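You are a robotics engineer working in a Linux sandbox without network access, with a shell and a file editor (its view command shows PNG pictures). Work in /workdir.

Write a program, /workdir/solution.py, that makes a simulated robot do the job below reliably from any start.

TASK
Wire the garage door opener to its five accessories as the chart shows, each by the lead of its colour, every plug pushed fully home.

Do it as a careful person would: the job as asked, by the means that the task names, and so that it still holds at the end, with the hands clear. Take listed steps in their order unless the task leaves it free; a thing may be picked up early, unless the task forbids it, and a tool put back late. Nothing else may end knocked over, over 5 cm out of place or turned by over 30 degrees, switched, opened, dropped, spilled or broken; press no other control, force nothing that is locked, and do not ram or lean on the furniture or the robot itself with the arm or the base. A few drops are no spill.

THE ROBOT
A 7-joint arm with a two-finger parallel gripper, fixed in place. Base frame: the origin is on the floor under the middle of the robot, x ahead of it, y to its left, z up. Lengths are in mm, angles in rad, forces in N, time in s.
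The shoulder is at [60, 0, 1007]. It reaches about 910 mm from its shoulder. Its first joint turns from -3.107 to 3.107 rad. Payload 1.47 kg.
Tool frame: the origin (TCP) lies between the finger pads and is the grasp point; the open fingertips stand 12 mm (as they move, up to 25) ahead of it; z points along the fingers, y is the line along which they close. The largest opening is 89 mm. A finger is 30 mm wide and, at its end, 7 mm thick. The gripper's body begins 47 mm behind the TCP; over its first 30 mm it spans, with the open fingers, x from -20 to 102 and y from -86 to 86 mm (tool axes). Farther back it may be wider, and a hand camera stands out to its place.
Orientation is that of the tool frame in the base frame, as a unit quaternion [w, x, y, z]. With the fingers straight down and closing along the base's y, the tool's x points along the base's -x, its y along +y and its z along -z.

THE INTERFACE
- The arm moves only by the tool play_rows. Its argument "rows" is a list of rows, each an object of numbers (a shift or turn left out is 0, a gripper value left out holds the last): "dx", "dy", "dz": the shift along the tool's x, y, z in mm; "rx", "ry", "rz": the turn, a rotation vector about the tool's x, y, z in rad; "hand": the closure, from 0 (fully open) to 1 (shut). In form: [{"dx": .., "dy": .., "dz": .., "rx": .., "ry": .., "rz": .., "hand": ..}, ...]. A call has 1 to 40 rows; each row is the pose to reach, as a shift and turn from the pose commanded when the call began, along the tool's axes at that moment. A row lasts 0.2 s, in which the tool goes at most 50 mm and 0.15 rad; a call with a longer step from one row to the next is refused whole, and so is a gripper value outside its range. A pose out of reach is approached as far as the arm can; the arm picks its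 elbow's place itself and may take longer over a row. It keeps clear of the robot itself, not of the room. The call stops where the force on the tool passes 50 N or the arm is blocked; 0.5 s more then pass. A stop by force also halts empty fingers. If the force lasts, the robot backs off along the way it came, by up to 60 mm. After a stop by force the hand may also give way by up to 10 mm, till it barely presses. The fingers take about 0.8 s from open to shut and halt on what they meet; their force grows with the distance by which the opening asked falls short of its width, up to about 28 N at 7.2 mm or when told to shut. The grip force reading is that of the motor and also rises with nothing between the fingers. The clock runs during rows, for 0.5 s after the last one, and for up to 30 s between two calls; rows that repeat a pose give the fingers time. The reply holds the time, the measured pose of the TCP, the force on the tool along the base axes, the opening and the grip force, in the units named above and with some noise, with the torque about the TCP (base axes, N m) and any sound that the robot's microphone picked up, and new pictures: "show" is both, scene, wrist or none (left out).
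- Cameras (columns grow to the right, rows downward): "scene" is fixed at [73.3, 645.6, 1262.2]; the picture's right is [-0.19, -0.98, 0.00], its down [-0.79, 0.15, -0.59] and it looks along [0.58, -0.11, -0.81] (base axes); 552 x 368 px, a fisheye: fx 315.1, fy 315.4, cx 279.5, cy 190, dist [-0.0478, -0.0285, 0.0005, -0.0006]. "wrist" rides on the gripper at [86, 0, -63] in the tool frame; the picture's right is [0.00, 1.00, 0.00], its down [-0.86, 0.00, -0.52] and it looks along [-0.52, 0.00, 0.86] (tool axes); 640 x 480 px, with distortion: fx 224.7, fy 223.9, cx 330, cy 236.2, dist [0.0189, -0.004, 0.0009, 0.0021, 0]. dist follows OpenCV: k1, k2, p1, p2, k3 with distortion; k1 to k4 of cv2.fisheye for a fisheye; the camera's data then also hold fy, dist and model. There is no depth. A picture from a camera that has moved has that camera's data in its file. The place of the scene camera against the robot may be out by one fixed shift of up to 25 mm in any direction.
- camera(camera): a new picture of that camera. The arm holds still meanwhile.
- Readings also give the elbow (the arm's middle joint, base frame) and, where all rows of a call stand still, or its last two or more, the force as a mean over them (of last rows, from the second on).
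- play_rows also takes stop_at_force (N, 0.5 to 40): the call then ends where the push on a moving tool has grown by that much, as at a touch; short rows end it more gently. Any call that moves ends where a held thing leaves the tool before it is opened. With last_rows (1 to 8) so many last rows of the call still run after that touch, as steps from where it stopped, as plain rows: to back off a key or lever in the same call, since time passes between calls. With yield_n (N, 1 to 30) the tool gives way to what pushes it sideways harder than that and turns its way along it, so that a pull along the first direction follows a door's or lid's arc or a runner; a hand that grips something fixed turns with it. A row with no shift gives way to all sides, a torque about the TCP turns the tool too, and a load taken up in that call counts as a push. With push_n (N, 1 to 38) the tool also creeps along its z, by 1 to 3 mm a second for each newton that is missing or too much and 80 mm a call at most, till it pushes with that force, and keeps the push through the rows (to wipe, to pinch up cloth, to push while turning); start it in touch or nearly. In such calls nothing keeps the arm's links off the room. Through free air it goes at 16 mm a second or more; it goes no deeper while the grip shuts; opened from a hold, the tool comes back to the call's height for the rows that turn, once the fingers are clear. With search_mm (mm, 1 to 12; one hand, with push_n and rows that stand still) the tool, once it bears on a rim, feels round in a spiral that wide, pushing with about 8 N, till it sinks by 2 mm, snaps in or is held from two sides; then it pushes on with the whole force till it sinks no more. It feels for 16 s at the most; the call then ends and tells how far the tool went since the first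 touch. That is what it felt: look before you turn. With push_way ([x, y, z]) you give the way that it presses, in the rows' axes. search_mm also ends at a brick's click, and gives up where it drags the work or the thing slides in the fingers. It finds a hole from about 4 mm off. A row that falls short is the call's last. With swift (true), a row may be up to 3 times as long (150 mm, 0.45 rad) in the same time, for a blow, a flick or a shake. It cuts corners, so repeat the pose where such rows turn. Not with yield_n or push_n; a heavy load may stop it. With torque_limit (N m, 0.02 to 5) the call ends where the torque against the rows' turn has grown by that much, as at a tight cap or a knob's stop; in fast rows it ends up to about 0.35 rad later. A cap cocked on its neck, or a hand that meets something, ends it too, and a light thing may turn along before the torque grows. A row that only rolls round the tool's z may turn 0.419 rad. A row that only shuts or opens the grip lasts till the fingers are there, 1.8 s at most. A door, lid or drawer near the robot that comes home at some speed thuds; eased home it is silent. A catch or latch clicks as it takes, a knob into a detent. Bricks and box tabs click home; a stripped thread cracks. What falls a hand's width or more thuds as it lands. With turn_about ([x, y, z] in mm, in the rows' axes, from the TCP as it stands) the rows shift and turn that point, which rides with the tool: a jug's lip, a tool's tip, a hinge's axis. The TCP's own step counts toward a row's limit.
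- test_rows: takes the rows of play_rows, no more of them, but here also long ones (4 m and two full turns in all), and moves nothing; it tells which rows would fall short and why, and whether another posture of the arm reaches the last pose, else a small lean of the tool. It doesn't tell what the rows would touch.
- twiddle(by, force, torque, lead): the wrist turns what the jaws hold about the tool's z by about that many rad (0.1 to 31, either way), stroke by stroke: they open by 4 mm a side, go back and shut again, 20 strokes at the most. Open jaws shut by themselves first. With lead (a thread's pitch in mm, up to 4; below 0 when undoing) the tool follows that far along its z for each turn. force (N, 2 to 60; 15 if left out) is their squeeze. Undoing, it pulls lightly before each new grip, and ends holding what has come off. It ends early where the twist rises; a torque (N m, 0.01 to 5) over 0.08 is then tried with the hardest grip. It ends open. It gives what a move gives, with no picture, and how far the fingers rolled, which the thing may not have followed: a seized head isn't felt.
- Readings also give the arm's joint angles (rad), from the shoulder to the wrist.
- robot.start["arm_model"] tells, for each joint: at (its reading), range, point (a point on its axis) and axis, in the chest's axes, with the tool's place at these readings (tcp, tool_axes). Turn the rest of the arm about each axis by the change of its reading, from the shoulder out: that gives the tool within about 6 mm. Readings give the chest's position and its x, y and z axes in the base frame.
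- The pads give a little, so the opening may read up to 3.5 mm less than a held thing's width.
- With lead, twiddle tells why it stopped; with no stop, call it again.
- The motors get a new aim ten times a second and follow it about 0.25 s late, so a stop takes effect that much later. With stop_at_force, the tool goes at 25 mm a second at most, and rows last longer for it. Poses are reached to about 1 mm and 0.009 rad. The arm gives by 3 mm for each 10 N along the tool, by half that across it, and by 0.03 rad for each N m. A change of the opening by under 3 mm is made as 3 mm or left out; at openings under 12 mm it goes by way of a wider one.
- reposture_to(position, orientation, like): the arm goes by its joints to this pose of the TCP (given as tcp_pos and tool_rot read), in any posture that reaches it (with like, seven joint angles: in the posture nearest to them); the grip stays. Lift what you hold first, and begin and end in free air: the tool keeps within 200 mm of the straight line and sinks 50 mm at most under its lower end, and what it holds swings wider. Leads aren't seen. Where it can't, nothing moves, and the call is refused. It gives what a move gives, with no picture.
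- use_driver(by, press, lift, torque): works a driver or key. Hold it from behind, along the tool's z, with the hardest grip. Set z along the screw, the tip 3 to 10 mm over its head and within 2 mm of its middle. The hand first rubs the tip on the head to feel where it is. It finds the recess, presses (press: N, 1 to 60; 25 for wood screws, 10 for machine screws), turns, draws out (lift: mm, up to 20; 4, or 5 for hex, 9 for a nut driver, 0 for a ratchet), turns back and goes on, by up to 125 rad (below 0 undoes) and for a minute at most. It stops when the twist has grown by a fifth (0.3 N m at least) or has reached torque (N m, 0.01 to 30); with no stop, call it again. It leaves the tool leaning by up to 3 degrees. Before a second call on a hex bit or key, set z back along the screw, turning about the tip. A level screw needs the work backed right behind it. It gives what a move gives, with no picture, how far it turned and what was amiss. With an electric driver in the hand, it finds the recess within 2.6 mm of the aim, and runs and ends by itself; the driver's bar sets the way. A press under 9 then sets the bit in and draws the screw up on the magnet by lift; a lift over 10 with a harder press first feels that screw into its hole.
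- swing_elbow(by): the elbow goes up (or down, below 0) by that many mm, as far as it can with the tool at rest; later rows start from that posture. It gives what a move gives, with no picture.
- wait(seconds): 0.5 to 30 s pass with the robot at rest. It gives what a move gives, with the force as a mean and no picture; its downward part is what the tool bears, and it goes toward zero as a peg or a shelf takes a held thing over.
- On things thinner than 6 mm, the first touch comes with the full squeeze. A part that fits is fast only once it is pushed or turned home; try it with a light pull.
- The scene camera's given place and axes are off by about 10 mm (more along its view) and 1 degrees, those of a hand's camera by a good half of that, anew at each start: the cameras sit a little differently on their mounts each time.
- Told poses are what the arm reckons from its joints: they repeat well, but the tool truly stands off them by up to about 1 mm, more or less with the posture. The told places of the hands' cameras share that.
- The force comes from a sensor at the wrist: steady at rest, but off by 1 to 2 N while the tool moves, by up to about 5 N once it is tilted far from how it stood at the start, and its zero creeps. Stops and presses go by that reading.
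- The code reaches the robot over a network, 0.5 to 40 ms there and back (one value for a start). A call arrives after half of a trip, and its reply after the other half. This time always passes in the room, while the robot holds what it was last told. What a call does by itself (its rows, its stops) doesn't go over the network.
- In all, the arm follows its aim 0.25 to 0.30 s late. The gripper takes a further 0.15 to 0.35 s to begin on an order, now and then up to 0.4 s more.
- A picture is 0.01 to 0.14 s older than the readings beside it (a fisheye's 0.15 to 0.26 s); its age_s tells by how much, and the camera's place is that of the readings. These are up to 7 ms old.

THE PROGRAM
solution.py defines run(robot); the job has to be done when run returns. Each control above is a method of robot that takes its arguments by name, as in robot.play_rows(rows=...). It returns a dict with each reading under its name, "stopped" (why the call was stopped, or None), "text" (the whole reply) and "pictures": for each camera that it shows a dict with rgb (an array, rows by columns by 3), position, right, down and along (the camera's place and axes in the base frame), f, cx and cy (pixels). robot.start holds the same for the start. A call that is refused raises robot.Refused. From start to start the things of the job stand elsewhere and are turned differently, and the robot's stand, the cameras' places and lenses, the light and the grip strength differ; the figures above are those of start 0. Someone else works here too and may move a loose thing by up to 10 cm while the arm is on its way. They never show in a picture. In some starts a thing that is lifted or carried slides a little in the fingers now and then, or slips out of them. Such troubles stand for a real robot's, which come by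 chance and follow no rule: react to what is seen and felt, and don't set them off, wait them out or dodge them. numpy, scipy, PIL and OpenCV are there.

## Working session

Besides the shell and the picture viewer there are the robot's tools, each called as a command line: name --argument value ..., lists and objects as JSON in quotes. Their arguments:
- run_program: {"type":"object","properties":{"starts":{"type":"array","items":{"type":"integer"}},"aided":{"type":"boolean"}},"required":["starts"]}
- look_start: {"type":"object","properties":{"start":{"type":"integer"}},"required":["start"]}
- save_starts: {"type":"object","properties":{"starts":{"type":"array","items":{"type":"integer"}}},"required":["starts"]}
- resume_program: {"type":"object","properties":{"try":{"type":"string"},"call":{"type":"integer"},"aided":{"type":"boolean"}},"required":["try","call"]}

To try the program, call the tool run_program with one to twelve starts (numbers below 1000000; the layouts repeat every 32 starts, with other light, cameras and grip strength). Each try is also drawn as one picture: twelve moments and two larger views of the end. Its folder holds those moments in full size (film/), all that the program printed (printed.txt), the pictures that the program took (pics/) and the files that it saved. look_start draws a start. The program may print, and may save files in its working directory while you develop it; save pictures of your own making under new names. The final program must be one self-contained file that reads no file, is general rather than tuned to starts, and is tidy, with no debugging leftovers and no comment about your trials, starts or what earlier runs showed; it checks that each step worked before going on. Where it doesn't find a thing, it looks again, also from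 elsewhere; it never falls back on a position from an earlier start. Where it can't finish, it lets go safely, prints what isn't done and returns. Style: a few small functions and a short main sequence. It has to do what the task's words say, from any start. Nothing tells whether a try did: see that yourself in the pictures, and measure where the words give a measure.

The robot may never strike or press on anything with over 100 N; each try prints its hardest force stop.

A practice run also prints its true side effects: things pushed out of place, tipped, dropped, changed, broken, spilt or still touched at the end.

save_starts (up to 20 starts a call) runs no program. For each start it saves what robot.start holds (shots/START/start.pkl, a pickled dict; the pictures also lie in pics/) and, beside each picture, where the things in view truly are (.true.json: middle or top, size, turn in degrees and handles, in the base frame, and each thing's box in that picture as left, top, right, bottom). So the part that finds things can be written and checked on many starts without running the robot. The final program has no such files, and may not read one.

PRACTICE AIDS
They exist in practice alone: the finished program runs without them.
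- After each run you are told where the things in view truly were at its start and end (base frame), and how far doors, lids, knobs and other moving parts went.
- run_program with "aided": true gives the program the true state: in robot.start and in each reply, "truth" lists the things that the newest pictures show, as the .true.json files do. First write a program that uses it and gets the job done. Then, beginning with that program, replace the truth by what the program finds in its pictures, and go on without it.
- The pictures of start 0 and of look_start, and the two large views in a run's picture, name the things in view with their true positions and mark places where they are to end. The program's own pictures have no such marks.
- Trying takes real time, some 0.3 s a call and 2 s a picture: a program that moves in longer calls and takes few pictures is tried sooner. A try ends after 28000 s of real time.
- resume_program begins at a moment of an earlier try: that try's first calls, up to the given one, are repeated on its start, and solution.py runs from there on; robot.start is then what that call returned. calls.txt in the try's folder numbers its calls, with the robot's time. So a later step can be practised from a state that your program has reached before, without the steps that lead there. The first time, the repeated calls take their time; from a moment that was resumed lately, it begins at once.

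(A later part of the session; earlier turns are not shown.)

View /workdir/dev/last.png

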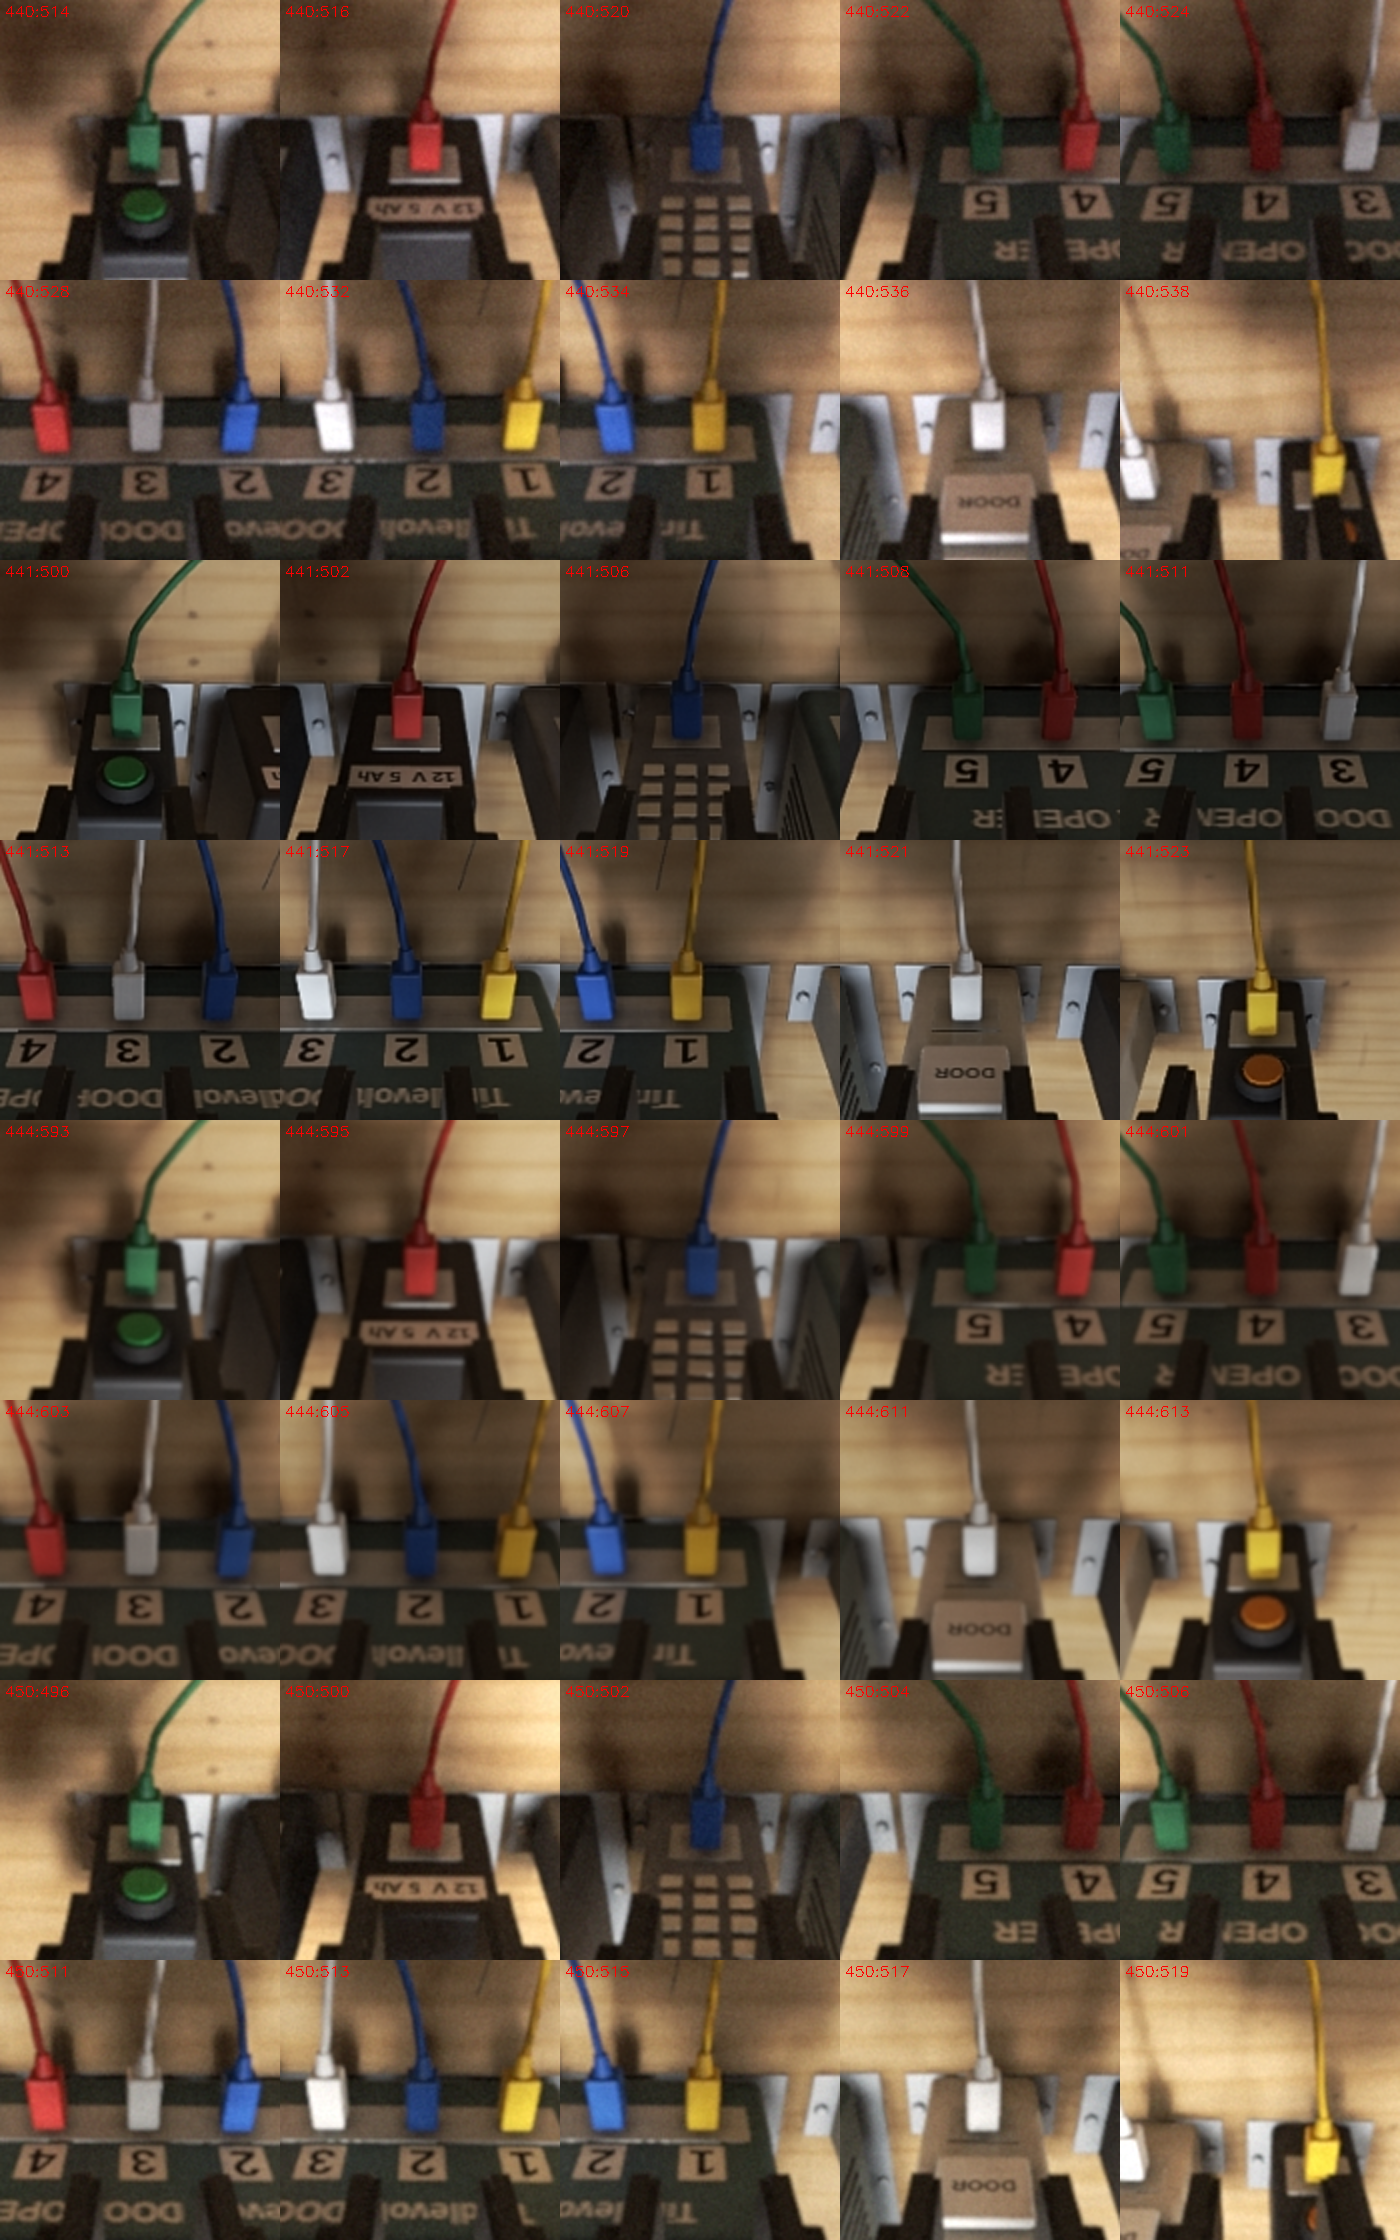

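```bash
cd /workdir && sed -n 1,560p solution.py
```

```text
"""Wire the garage door opener to its five accessories, using the hand camera and the force sensor.

The robot finds the row of sockets and calibrates its camera on them, parts leads that are hooked into each other,
pushes plug after plug in till it snaps home, and at last looks at every socket again.
"""
import itertools

import cv2
import numpy as np
from scipy.optimize import least_squares, minimize
from scipy.spatial.transform import Rotation

UP = np.array([0.0, 0.0, 1.0])

# The equipment, in mm. Sockets lie in one row; their places count leftward from port 3.
BENCH_HEIGHT = 740.0  # a first guess for the search; it is measured afterwards
SOCKET_HEIGHT = 50.0
SOCKETS = {  # name: place, width and height of the opening
    "port 1": (90, 4.5, 4.5), "port 2": (45, 13, 9), "port 3": (0, 13, 9),
    "port 4": (-45, 6.5, 6.5), "port 5": (-90, 4.5, 4.5),
    "beam sender": (300, 4.5, 4.5), "wall control": (200, 13, 9), "entry keypad": (-190, 13, 9),
    "backup battery": (-287, 6.5, 6.5), "beam receiver": (-378, 4.5, 4.5),
}
CHART = {
    "yellow": ("port 1", "beam sender"), "blue": ("port 2", "entry keypad"),
    "white": ("port 3", "wall control"), "red": ("port 4", "backup battery"),
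    "green": ("port 5", "beam receiver"),
}
LANES = {  # the places between which a lead's second plug waits, so that no other cable comes to hang over it
    "yellow": (225, 260), "white": (90, 160), "blue": (-8, 8), "red": (-245, -80), "green": (-343, -323),
}
ORDER = [  # a socket that comes up again has its lead's lane checked once more
    "beam receiver", "backup battery", "wall control", "port 2", "beam receiver", "port 4",
    "wall control", "entry keypad", "beam sender", "port 3", "port 1", "port 5",
]
HOME, LOOSE = "home", "not pushed home"  # the states of a plug in a socket
COLOURS = {name: colour for colour, names in CHART.items() for name in names}
TIP = {"yellow": 12.0, "blue": 11.0, "white": 11.0, "red": 8.0, "green": 12.0}  # the length that enters a socket
HUES = {  # log(red / green) and log(blue / green), less those of the wood; red turns pink in glare
    "wood": [(0.02, 0.0)], "yellow": [(-0.03, -0.52)], "blue": [(-0.5, 0.78)], "white": [(-0.18, 0.3)],
    "red": [(0.65, 0.3), (0.35, 0.38)], "green": [(-0.65, 0.0)],
}
BODY, THICK, SLEEVE = 28.0, 15.0, 10.5  # a plug's body: its length, its width and height; its cable sleeve's width

# The hand.
TILT = 0.26  # the fingers lean toward the plug's tip, which keeps the hand off the devices
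OPENING = 24.0  # narrow, so that no cable gets in beside a plug
GRIP_BACK = 12.0  # from the middle of a plug's body to the TCP
STANDOFF = 42.0  # from a plug's body to the front, where the socket shows beyond the plug
CLEAR = 150.0  # a height for the TCP above all cables and devices
CAMERA = np.array([86.0, 0.0, -63.0])  # in the tool frame
FINGER_EDGE = np.array([-15.0, 0.0, 24.5])  # the fingertips' leading edge, likewise


def pose_of(reply):
    return np.array(reply["tcp_pos"], float), Rotation.from_quat(np.roll(reply["tool_rot"], -1)).as_matrix()


def axes(yaw):
    """The level directions ahead and to the left for this heading."""
    return np.array([np.cos(yaw), np.sin(yaw), 0.0]), np.array([-np.sin(yaw), np.cos(yaw), 0.0])


def turn(vector):
    return Rotation.from_rotvec(vector).as_matrix()


def attitude(yaw, tilt=0.0):
    """Fingers down and leaning ahead by tilt, camera behind them."""
    ahead, left = axes(yaw)
    return np.column_stack([-ahead, left, -UP]) @ turn([0, -tilt, 0])


def wrap(angle):
    return (angle + np.pi) % (2 * np.pi) - np.pi


# ---- Moving the arm ----

class Kinematics:
    """The arm's model, used to pick postures from which a whole sequence of poses can be reached."""

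    def __init__(self, start):
        model, chest = start["arm_model"], np.array(start["chest position"])
        self.zero, self.limits = np.array(model["at"]), np.array(model["range"])
        self.points, self.axes = np.array(model["point"]) + chest, np.array(model["axis"])
        self.tcp, self.tool = np.array(model["tcp"]) + chest, np.array(model["tool_axes"]).T

    def forward(self, joints):
        rotation, shift, directions, points = np.eye(3), np.zeros(3), [], []
        for axis, point, step in zip(self.axes, self.points, turn(self.axes * (joints - self.zero)[:, None])):
            directions.append(rotation @ axis)
            points.append(rotation @ point + shift)
            shift, rotation = shift + rotation @ (point - step @ point), rotation @ step
        tcp = rotation @ self.tcp + shift
        return tcp, rotation @ self.tool, np.c_[np.cross(directions, tcp - points) / 300, directions].T

    def solve(self, position, rotation, joints):
        for _ in range(40):
            tcp, tool, jacobian = self.forward(joints)
            error = np.r_[(position - tcp) / 300, Rotation.from_matrix(rotation @ tool.T).as_rotvec()]
            if np.linalg.norm(error) < 0.003:
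                return joints
            step = jacobian.T @ np.linalg.solve(jacobian @ jacobian.T + 1e-3 * np.eye(6), error)
            joints = joints + step * min(1, 0.3 / abs(step).max())
        return None

    def nearer(self, position, radius):
        """The position, drawn in to this distance from the arm's upright axis."""
        outward = (position - self.points[0]) * [1, 1, 0]
        return position - outward * max(0, 1 - radius / np.linalg.norm(outward))

    def strain(self, joints, poses):
        """How awkward it is to go through the poses from these joints: 0 is ideal, 10 and more impossible."""
        course, here = [joints], self.forward(joints)[:2]
        for pose in poses:
            for between in interpolate(here, pose, 50, 0.2):
                course.append(self.solve(*between, course[-1]))
                if course[-1] is None:
                    return 100.0
            here = pose
        course = np.array(course)
        room = min((course - self.limits[:, 0]).min(), (self.limits[:, 1] - course).min(), course[:, 3].min() - 0.5)
        swing = abs(course[:, 2]).max()
        return 30 * max(0.3 - room, 0) + swing + 10 * (room < 0 or swing > 1.5)

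    def posture(self, poses):
        """The least strain for the poses, and the joints at the first pose that give it."""
        position, rotation = poses[0]
        bearing = np.arctan2(*(position - self.points[0])[1::-1])
        wrist = bearing - np.arctan2(-rotation[0, 1], rotation[1, 1]) - np.pi
        options, flip = [(100.0, None)], np.array([0, 0.3, 0, -0.5, np.pi, -1.2, np.pi])
        for swing in (0, -0.4, 0.4, -0.7, 0.7, -1.0, 1.0, -1.3, 1.3):
            seed = [bearing + swing, 0.35 + 0.3 * swing ** 2, -swing, 2.0, 0.8 * swing, 0.6, wrist - 0.5 * swing]
            for flipped in (0, 1):
                joints = self.solve(position, rotation, seed + flipped * flip)
                if joints is not None:
                    options.append((self.strain(wrap(joints), poses[1:]) + 0.5 * flipped, wrap(joints)))
        return min(options, key=lambda option: option[0])


def interpolate(begin, end, step, angle):
    """Evenly spaced poses after begin, up to end."""
    shift, spin = end[0] - begin[0], Rotation.from_matrix(begin[1].T @ end[1]).as_rotvec()
    count = int(max(1, np.ceil(np.linalg.norm(shift) / step), np.ceil(np.linalg.norm(spin) / angle)))
    return [(begin[0] + shift * i / count, begin[1] @ turn(spin * i / count)) for i in range(1, count + 1)]


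def raised(pose, height):
    return np.r_[pose[0][:2], max(pose[0][2], height)], pose[1]


class Arm:
    """Moves in the base frame. Keeps the last reply, the measured pose and the commanded one (aim)."""

    def __init__(self, robot):
        self.robot, self.kinematics, self.sounds = robot, Kinematics(robot.start), []
        self.read(robot.start, resync=True)

    def read(self, reply, resync=False):
        self.reply, (self.position, self.rotation) = reply, pose_of(reply)
        self.force = np.array(reply.get("mean force", reply["contact_force"]), float)
        self.joints, self.width = np.array(reply["joint angles"]), reply["gripper_width"]
        self.stopped = reply["stopped"] is not None or "out of reach" in reply["text"]
        self.sounds += [sound for sound in ("snap", "pop") if sound in str(reply.get("heard"))]
        if resync or self.stopped:
            self.aim = self.position, self.rotation

    def move(self, position=None, rotation=None, via=(), opening=None, step=45.0, rest=0, **options):
        """Go straight to a pose, by way of the poses in via; step is the distance per row, rest the rows at the end."""
        goal = self.aim[0] if position is None else position, self.aim[1] if rotation is None else rotation
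        corners = [self.aim, *via, goal]
        poses = [pose for pair in zip(corners, corners[1:]) for pose in interpolate(*pair, step, 0.13)] + [goal] * rest
        hand = {} if opening is None else {"hand": float(1 - opening / 88.0)}
        while poses:
            batch, poses, (origin, frame) = poses[:40], poses[40:], self.aim
            rows = [np.r_[frame.T @ (p - origin), Rotation.from_matrix(frame.T @ r).as_rotvec()] for p, r in batch]
            rows = [dict(zip(("dx", "dy", "dz", "rx", "ry", "rz"), row.tolist()), **hand) for row in rows]
            self.aim = batch[-1]
            self.read(self.robot.play_rows(rows=rows, **options))
            if self.stopped:
                return False
        return True

    def settle(self, position, rotation):
        """Go to a pose in free air, and take out what error remains."""
        self.move(position, rotation, step=15, rest=1)
        for _ in range(2):
            error, twist = position - self.position, rotation @ self.rotation.T
            if np.linalg.norm(error) > 0.3 or Rotation.from_matrix(twist).magnitude() > 0.008:
                self.move(self.aim[0] + error, twist @ self.aim[1], rest=1)
                self.aim = self.aim if np.linalg.norm(error) < 1 else (position, rotation)

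    def prepare(self, poses, clear):
        """Go to the first pose, in a posture that also reaches the others; clear is a height above all things."""
        position, rotation = poses[0]
        above = raised(poses[0], clear)
        present = self.kinematics.strain(self.joints, [raised(self.aim, clear), above, *poses])
        for radius in (500, 430):
            high = self.kinematics.nearer(raised(above, clear + 110)[0], radius)
            strain, joints = self.kinematics.posture([(high, rotation), above, *poses])
            if present < min(strain + (0.5 if poses[1:] else 4), 10):
                return self.move(position, rotation, via=[raised(self.aim, clear), above])
            if strain >= 10:
                return False
            self.move(self.kinematics.nearer(np.r_[self.aim[0][:2], high[2]], radius), via=[raised(self.aim, clear)])
            if self.reposture(high, rotation, joints):
                return self.move(position, rotation, via=[above])
            present = np.inf
        return False

    def reposture(self, position, rotation, joints, splits=2):
        """Change to these joints; where the robot finds no way, go there in halves."""
        quaternion = np.roll(Rotation.from_matrix(rotation).as_quat(), 1)
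        try:
            self.read(self.robot.reposture_to(position=position.tolist(), orientation=quaternion.tolist(),
                                              like=joints.tolist()), resync=True)
            return not self.stopped
        except self.robot.Refused:
            middle, spot = (self.joints + joints) / 2, (self.position + position) / 2 + 40 * UP
            return bool(splits) and self.reposture(spot, self.kinematics.forward(middle)[1], middle, splits - 1) \
                and self.reposture(position, rotation, joints, splits - 1)

    def look(self, mount):
        self.move(rest=0, show="wrist")
        return View(self.reply, mount)


# ---- Pictures ----

class View:
    """A picture of the hand camera, with the pose it was taken from."""

    def __init__(self, reply, mount):
        data = reply["pictures"]["wrist"]
        self.rgb = data["rgb"].astype(np.float32)
        self.grey = np.log(self.rgb.mean(2) + 10)
        self.lens = data["f"], data["fy"], data["cx"], data["cy"], *data["dist"]
        self.tcp, self.tool = pose_of(reply)
        self.told = self.tcp + self.tool @ CAMERA, np.column_stack([data["right"], data["down"], data["along"]])
        self.correct(mount)

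    def correct(self, mount):
        """Apply the shift and turn by which the camera really sits off its told place."""
        position, rotation = self.told
        self.position, self.rotation = position + rotation @ mount[:3], rotation @ turn(mount[3:])

    def project(self, points):
        fx, fy, cx, cy, k1, k2, p1, p2, k3 = self.lens
        local = (points - self.position) @ self.rotation
        x, y = (local[..., i] / np.maximum(local[..., 2], 1e-3) for i in (0, 1))
        r2 = np.minimum(x * x + y * y, 5.0)
        gain = 1 + r2 * (k1 + r2 * (k2 + r2 * k3))
        return np.stack([cx + fx * (x * gain + 2 * p1 * x * y + p2 * (r2 + 2 * x * x)),
                         cy + fy * (y * gain + 2 * p2 * x * y + p1 * (r2 + 2 * y * y))], -1)

    def sample(self, image, points):
        """The image's values at a 2-D array of points in the room; 0 outside the picture."""
        pixels = self.project(points).astype(np.float32)
        return cv2.remap(image, pixels[..., 0], pixels[..., 1], cv2.INTER_LINEAR)


def grid(centre, down, across, height, width, step):
    """Points on a plane around centre, as a 2-D array."""
    rows, columns = (np.arange(-round(size / step / 2), round(size / step / 2) + 1) * step for size in (height, width))
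    return centre + rows[:, None, None] * down + columns[:, None] * across


def correlate(image, pattern, floor):
    """Normalised correlation that fades where the image has less contrast than floor."""
    pattern = np.float32((pattern - pattern.mean()) / pattern.std() / pattern.size)
    box = np.full_like(pattern, 1 / pattern.size)
    fit, mean, power = (cv2.matchTemplate(a, b, cv2.TM_CCORR)
                        for a, b in ((image, pattern), (image, box), (image ** 2, box)))
    return fit / np.sqrt(np.maximum(power - mean ** 2, 0) + floor ** 2)


# ---- Finding the sockets ----

def find_opener(view, step=2.5):
    """The best match for the opener's front (pale strip and number tags on a dark face): score, port 3, heading."""
    grey = cv2.GaussianBlur(view.grey, (0, 0), 0.8)
    heights = BENCH_HEIGHT + SOCKET_HEIGHT + np.array([-26, -9, 9, 21, 35, 46])
    places = np.arange(-117.5, 118, step)
    strip = abs(places) < 112.5
    tags = strip & (abs((places + 22.5) % 45 - 22.5) < 10)
    pattern = np.array([0 * strip, strip, strip, tags, tags, 0 * strip], float)
    depths, sides = np.arange(350, 850, step), np.arange(-550, 550, step)
    best = (-1.0, None, None)
    for yaw in np.radians(np.arange(-45, 91, 2.5)):
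        ahead, left = axes(yaw)
        points = depths[:, None, None, None] * ahead + heights[:, None, None] * UP + sides[:, None] * left
        score = correlate(view.sample(grey, points.reshape(-1, len(sides), 3)), pattern, 0.15)[::len(heights)]
        i, j = np.unravel_index(score.argmax(), score.shape)
        if score[i, j] > best[0]:
            port = depths[i] * ahead + sides[j + len(places) // 2] * left + (BENCH_HEIGHT + SOCKET_HEIGHT) * UP
            best = (score[i, j], port, yaw)
    return best


def find_hole(view, name, guess, yaw, reach, margin=4.5, step=0.25):
    """The middle of a socket's dark opening on the plane of the fronts, within reach of guess; or None."""
    _, width, height = SOCKETS[name]
    _, left = axes(yaw)
    shape = grid(np.zeros(2), np.array([1.0, 0]), np.array([0, 1.0]), height + 2 * margin, width + 2 * margin, step)
    inside = np.linalg.norm(shape / [height / 2, width / 2], ord=2 if width == height else np.inf, axis=-1) < 1
    pattern = -cv2.GaussianBlur(np.float32(inside), (0, 0), 0.6 / step)
    points = grid(guess, UP, left, height + 2 * (margin + reach), width + 2 * (margin + reach), step)
    patch = np.exp(view.sample(view.grey, points))
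    score = correlate(patch / np.percentile(patch, 70), pattern, 0.03)
    i, j = np.unravel_index(score.argmax(), score.shape)
    if score[i, j] < 0.75 or not (0 < i < score.shape[0] - 1 and 0 < j < score.shape[1] - 1):
        return None
    hole = patch[i:i + len(pattern), j:j + pattern.shape[1]]
    dark = np.clip((0.85 - hole / np.median(hole[~inside])) / 0.3, 0, 1)
    dark *= cv2.dilate(np.uint8(inside), np.ones((11, 11)))
    if not dark.any():
        return None
    return np.average(points[i:i + len(pattern), j:j + pattern.shape[1]].reshape(-1, 3), 0, dark.ravel())


class Bench:
    """The row of sockets and the camera's true mount, fitted together to all sightings of the sockets."""

    def __init__(self, port, yaw):
        self.first = np.r_[np.zeros(6), port, yaw, [place for place, _, _ in SOCKETS.values()]]
        self.doubt = np.r_[5, 5, 10, [0.01] * 3, [20] * 3, 0.1, [0.05] * 5, [0.5] * 5]
        self.sightings = []
        self.adopt(self.first)

    def adopt(self, values):
        self.values, self.mount, self.origin, self.yaw = values, values[:6], values[6:9], values[9]
        self.ahead, self.left = axes(self.yaw)
        self.sockets = dict(zip(SOCKETS, self.origin + values[10:, None] * self.left))
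        self.level = self.origin[2] - SOCKET_HEIGHT

    def feel(self, level):
        """Take the bench's height from a touch, which tells it better than the pictures do."""
        self.first[8], self.doubt[8] = level + SOCKET_HEIGHT, 0.05
        self.fit()

    def point(self, back, place, height):
        """So far back from the fronts, left of port 3 and above the bench."""
        return self.origin - back * self.ahead + place * self.left + (height - SOCKET_HEIGHT) * UP

    def locate(self, point):
        """The reverse of point."""
        return (point - self.origin + SOCKET_HEIGHT * UP) @ np.array([-self.ahead, self.left, UP]).T

    def sight(self, view, reach):
        view.correct(self.mount)
        near = [name for name, socket in self.sockets.items() if np.linalg.norm(socket - view.position) < 380]
        holes = {name: find_hole(view, name, self.sockets[name], self.yaw, reach) for name in near}
        self.sightings += [(view, name, view.project(hole)) for name, hole in holes.items() if hole is not None]

    def misfit(self, values):
        self.adopt(values)
        for view in {view for view, _, _ in self.sightings}:
            view.correct(self.mount)
        errors = [view.project(self.sockets[name]) - pixel for view, name, pixel in self.sightings]
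        return np.r_[np.ravel(errors) / 0.5, (values - self.first) / self.doubt]

    def fit(self):
        """Returns the typical error in pixels."""
        result = least_squares(self.misfit, self.values, loss="soft_l1", x_scale=self.doubt)
        return np.median(abs(self.misfit(result.x)[:-len(self.first)])) * 0.5 if self.sightings else np.inf


def survey(arm):
    """Find the row of devices and calibrate the camera on its sockets."""
    view = View(arm.reply, np.zeros(6))
    for bearing in (0.6, 0.2, 1.1, -0.3, 0.8, 0.4):
        score, port, yaw = find_opener(view)
        bench = calibrate(arm, Bench(port, yaw)) if score > 0.68 else None
        if bench:
            return bench
        arm.prepare([(350 * axes(bearing)[0] + 1060 * UP, attitude(bearing - 0.3, 0.2))], clear=1060)
        view = arm.look(np.zeros(6))
    return None


def calibrate(arm, bench):
    """Look at the sockets from several sides; returns the fitted bench, or None if they don't fit."""
    views, stations = [], [(120, 0, 150, 0, 0.45), (100, 180, 130, 0.55, 0.4), (100, 230, 130, -0.2, 0.15),
                           (90, 60, 120, -0.7, 0.5), (100, -230, 130, -0.45, 0.45)]
    for back, place, height, yaw, tilt in stations:
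        pose = bench.point(back, place, height), attitude(bench.yaw + yaw, tilt)
        arm.prepare([pose], clear=bench.level + CLEAR if views else 1000)
        views.append(arm.look(bench.mount))
        bench.sight(views[-1], 16)
        if len(bench.sightings) < 3:
            return None
        bench.fit()
    bench.sightings = []
    for view in views:
        bench.sight(view, 3)
    return bench if bench.fit() < 0.4 and {name for _, name, _ in bench.sightings} == set(SOCKETS) else None


# ---- Finding plugs and cables ----

def paint(view, bench):
    """For each colour, how surely each pixel shows it (0 to 1); colours are judged against the bench's wood."""
    light = np.log(cv2.GaussianBlur(view.rgb, (0, 0), 0.7) + 4)
    spots = grid(bench.point(130, bench.locate(view.position)[1], 0), bench.ahead, bench.left, 220, 400, 4)
    wood = view.sample(light, spots).reshape(-1, 3)
    light -= np.median(wood[wood[:, 1] > 0], 0)
    hue = light[..., [0, 2]] - light[..., 1:2]
    distance = np.array([np.linalg.norm(hue - np.float32(known)[:, None, None], axis=-1).min(0)
                         for known in HUES.values()])
    share = np.exp((distance.min(0) - distance) / 0.05)
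    shares = dict(zip(HUES, share / share.sum(0)))
    shares["white"] *= 1 - cv2.dilate(shares["blue"], np.ones((3, 3)))  # blue blurred with wood looks white
    return shares


class Plug:
    """A plug on the bench: the middle of its body, the heading of its tip, and how well it matched."""

    def __init__(self, colour, centre, yaw, score=0.0):
        self.colour, self.centre, self.yaw, self.score = colour, centre, wrap(yaw), score
        self.ahead, self.left = axes(yaw)

    def points(self, local):
        """Points given along the plug, to its left and above its middle."""
        return self.centre + local @ np.array([self.ahead, self.left, UP])

    def distance(self, other):
        return np.linalg.norm(self.centre - other.centre)


def seated_plug(bench, name):
    return Plug(COLOURS[name], bench.sockets[name] - BODY / 2 * bench.ahead, bench.yaw)


def outside(view, plug):
    """A mask of the picture that is 0 on and round a plug, and 1 elsewhere."""
    box = np.array([(x, y, z) for x in (-BODY, BODY) for y in (-10, 10) for z in (-8, 9)])
    hull = cv2.convexHull(view.project(plug.points(box)).round().astype(np.int32))
    return cv2.fillConvexPoly(np.ones_like(view.grey), hull, 0)


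def strip(begin, end, sides, height):
    """Points in a plug's own frame, in lines along it."""
    return np.array([[(x, y, height) for y in sides] for x in np.arange(begin, end + 0.1, 2.0)])


def outline(colour):
    """Probes around a plug's middle: on the plug, and beside it."""
    nose = TIP[colour] * (colour == "white")  # a white plug's metal tip looks like the plug itself
    on = strip(-12, 12, (-5.5, -2, 2, 5.5), 7.5), strip(-26, -16, (-1.5, 1.5), 2), strip(16, 12 + nose, (-3, 3), 3)
    beside = (strip(-14, 14, (-9.5, 9.5), 0), strip(-26, -16, (-7.5, 7.5), 0),
              strip(16 + nose, 20 + nose, (-6, -3, 0, 3, 6), 0))
    return [np.concatenate([part.reshape(-1, 3) for part in parts]) for parts in (on, beside)]


def refine(view, own, evidence, plug):
    """The best fit near a plug's pose. Of a probe beside it, either the upper or the lower end is in view."""
    on, beside = outline(plug.colour)
    beside = beside + np.array([UP, -UP])[:, None] * THICK / 2

    def moved(change):
        return Plug(plug.colour, plug.centre + np.r_[change[:2], 0], plug.yaw + change[2] / 20)

    def misfit(change):
        trial = moved(change)
        spill = view.sample(own, trial.points(beside)).min(0).mean()
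        return 1.5 * spill - view.sample(evidence, trial.points(on[None])).mean()

    fit = minimize(misfit, np.zeros(3), method="Nelder-Mead",
                   options=dict(initial_simplex=np.r_[np.zeros((1, 3)), 2 * np.eye(3)], xatol=0.05, fatol=1e-3))
    plug = moved(fit.x)
    cord, beyond = (view.sample(own, plug.points(strip(x, x + 10, np.arange(-9, 10, 1.5), -2))).max(1).mean()
                    for x in (-42, 32))
    plug.score = -0.8 * fit.fun + 0.2 * (cord - beyond)
    return plug


def template(colour, yaw, step, half):
    """A plug seen from above, on a grid: positive on it and negative beside it."""
    pattern = np.zeros((2 * half + 1,) * 2, np.float32)
    for local, weight in zip(outline(colour), (0.5, -0.5)):
        spots = Plug(colour, np.zeros(3), yaw).points(local * (1.1 if weight < 0 else 1))[:, :2]
        cells = np.clip(np.round(spots / step).astype(int) + half, 0, 2 * half)
        np.add.at(pattern, tuple(cells.T), weight / len(local))
    return pattern


def find_plugs(view, shares, colour, bench, around, reach):
    """The loose plugs of a colour within reach of a point, best match first."""
    evidence, step, half = shares[colour] - shares["wood"], 2.0, 16
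    points = grid(np.r_[around[:2], bench.level + 11], *axes(0), *[2 * (reach + half * step)] * 2, step)
    plan, yaws = view.sample(evidence, points), np.radians(np.arange(0, 360, 10))
    scores = np.array([cv2.matchTemplate(plan, template(colour, yaw, step, half), cv2.TM_CCORR) for yaw in yaws])
    points = points[half:-half, half:-half]
    best = scores.max(0) * ((bench.origin - points) @ bench.ahead > 3)
    plugs = []
    while best.max() > 0.35 and len(plugs) < 4:
        i, j = np.unravel_index(best.argmax(), best.shape)
        centre, yaw = np.r_[points[i, j, :2], bench.level + THICK / 2], yaws[scores[:, i, j].argmax()]
        plug = max((refine(view, shares[colour], evidence, Plug(colour, centre, yaw + flip)) for flip in (0, np.pi)),
                   key=lambda plug: plug.score + 0.03 * plug.ahead @ bench.ahead)
        offsets = points - plug.centre
        best[i, j] = best[(abs(offsets @ plug.ahead) < 36) & (abs(offsets @ plug.left) < 13)] = 0
        if 6 < bench.locate(plug.centre)[0] < 300 and all(plug.distance(other) > 13 for other in plugs):
            plugs.append(plug)
    return sorted(plugs, key=lambda plug: -plug.score)


def trace(view, shares, plug):
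    """Poses along a plug's cable, 6 mm apart and each heading toward the plug. The cable may pass under others."""
    evidence = 0.6 * shares[plug.colour] ** 0.3 + 0.4 * (1 - shares["wood"])
    bends = np.array(list(itertools.product(np.linspace(-0.4, 0.4, 9), np.linspace(-0.5, 0.5, 5))))
    arcs = bends[:, :1] + bends[:, 1:] * 0.2 * np.arange(12)
    course = [Plug(plug.colour, plug.points(np.array([-22, 0, -3.5])), plug.yaw)]
    while len(course) < 45:
        yaws = course[-1].yaw + arcs
        rays = course[-1].centre - 2 * np.cumsum(np.stack([np.cos(yaws), np.sin(yaws), 0 * yaws], -1), 1)
        fit = view.sample(evidence, rays).mean(1) - 0.1 * abs(bends).sum(1)
        if fit.max() < 0.25:
            break
        course.append(Plug(plug.colour, rays[fit.argmax(), 2], yaws[fit.argmax(), 2]))
    return course


def centre_line(view, shares, plug):
    """Points 1 mm apart, from the front of a plug's body along its cable."""
    body = plug.centre + np.outer(range(14, -22, -1), plug.ahead)
    return np.concatenate([body] + [spot.centre - np.outer(range(6), spot.ahead) for spot in trace(view, shares, plug)])


def covered(view, own, other):
    """How far along one centre line the picture first shows the other's colour; infinite if it nowhere does.

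    Thin cables blur with the bench, so both colours are taken from the cables themselves, near by.
    """
    apart = np.linalg.norm(own[:, None] - other, axis=-1)
    tints = [view.sample(view.rgb, line[None])[0] for line in (own, other)]
    weights = [np.exp(-np.linalg.norm(own[:, None] - line, axis=-1) / 8) * (apart.min(axis) > 5) + 1e-12
               for line, axis in ((own, 1), (other, 0))]
    mine, theirs = (weight @ tint / weight.sum(1, keepdims=True) for weight, tint in zip(weights, tints))
    hidden = (apart.min(1) < 3) & (((tints[0] - mine) * (theirs - mine)).sum(1) > 0.6 * ((theirs - mine) ** 2).sum(1))
    return hidden.argmax() if hidden.any() else np.inf


# ---- Gripping and carrying ----

def hand_corners(opening):
    """The corners of the fingertips and of the gripper's body, in the tool frame."""
    return (np.array([(x, side * (opening / 2 + 7), 24.5) for x in (-15, 15) for side in (-1, 1)]),
            np.array([(x, side * (opening / 2 + 45), -47) for x in (-20, 102) for side in (-1, 1)]))


def finger_drop(rotation):
    """How far the fingertips stand below the TCP."""
    return -(hand_corners(OPENING)[0] @ rotation[2]).min()


class Grip:
    """The fingers at both sides of a thing on the bench, their tips just off it, the TCP this far behind its middle.
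```

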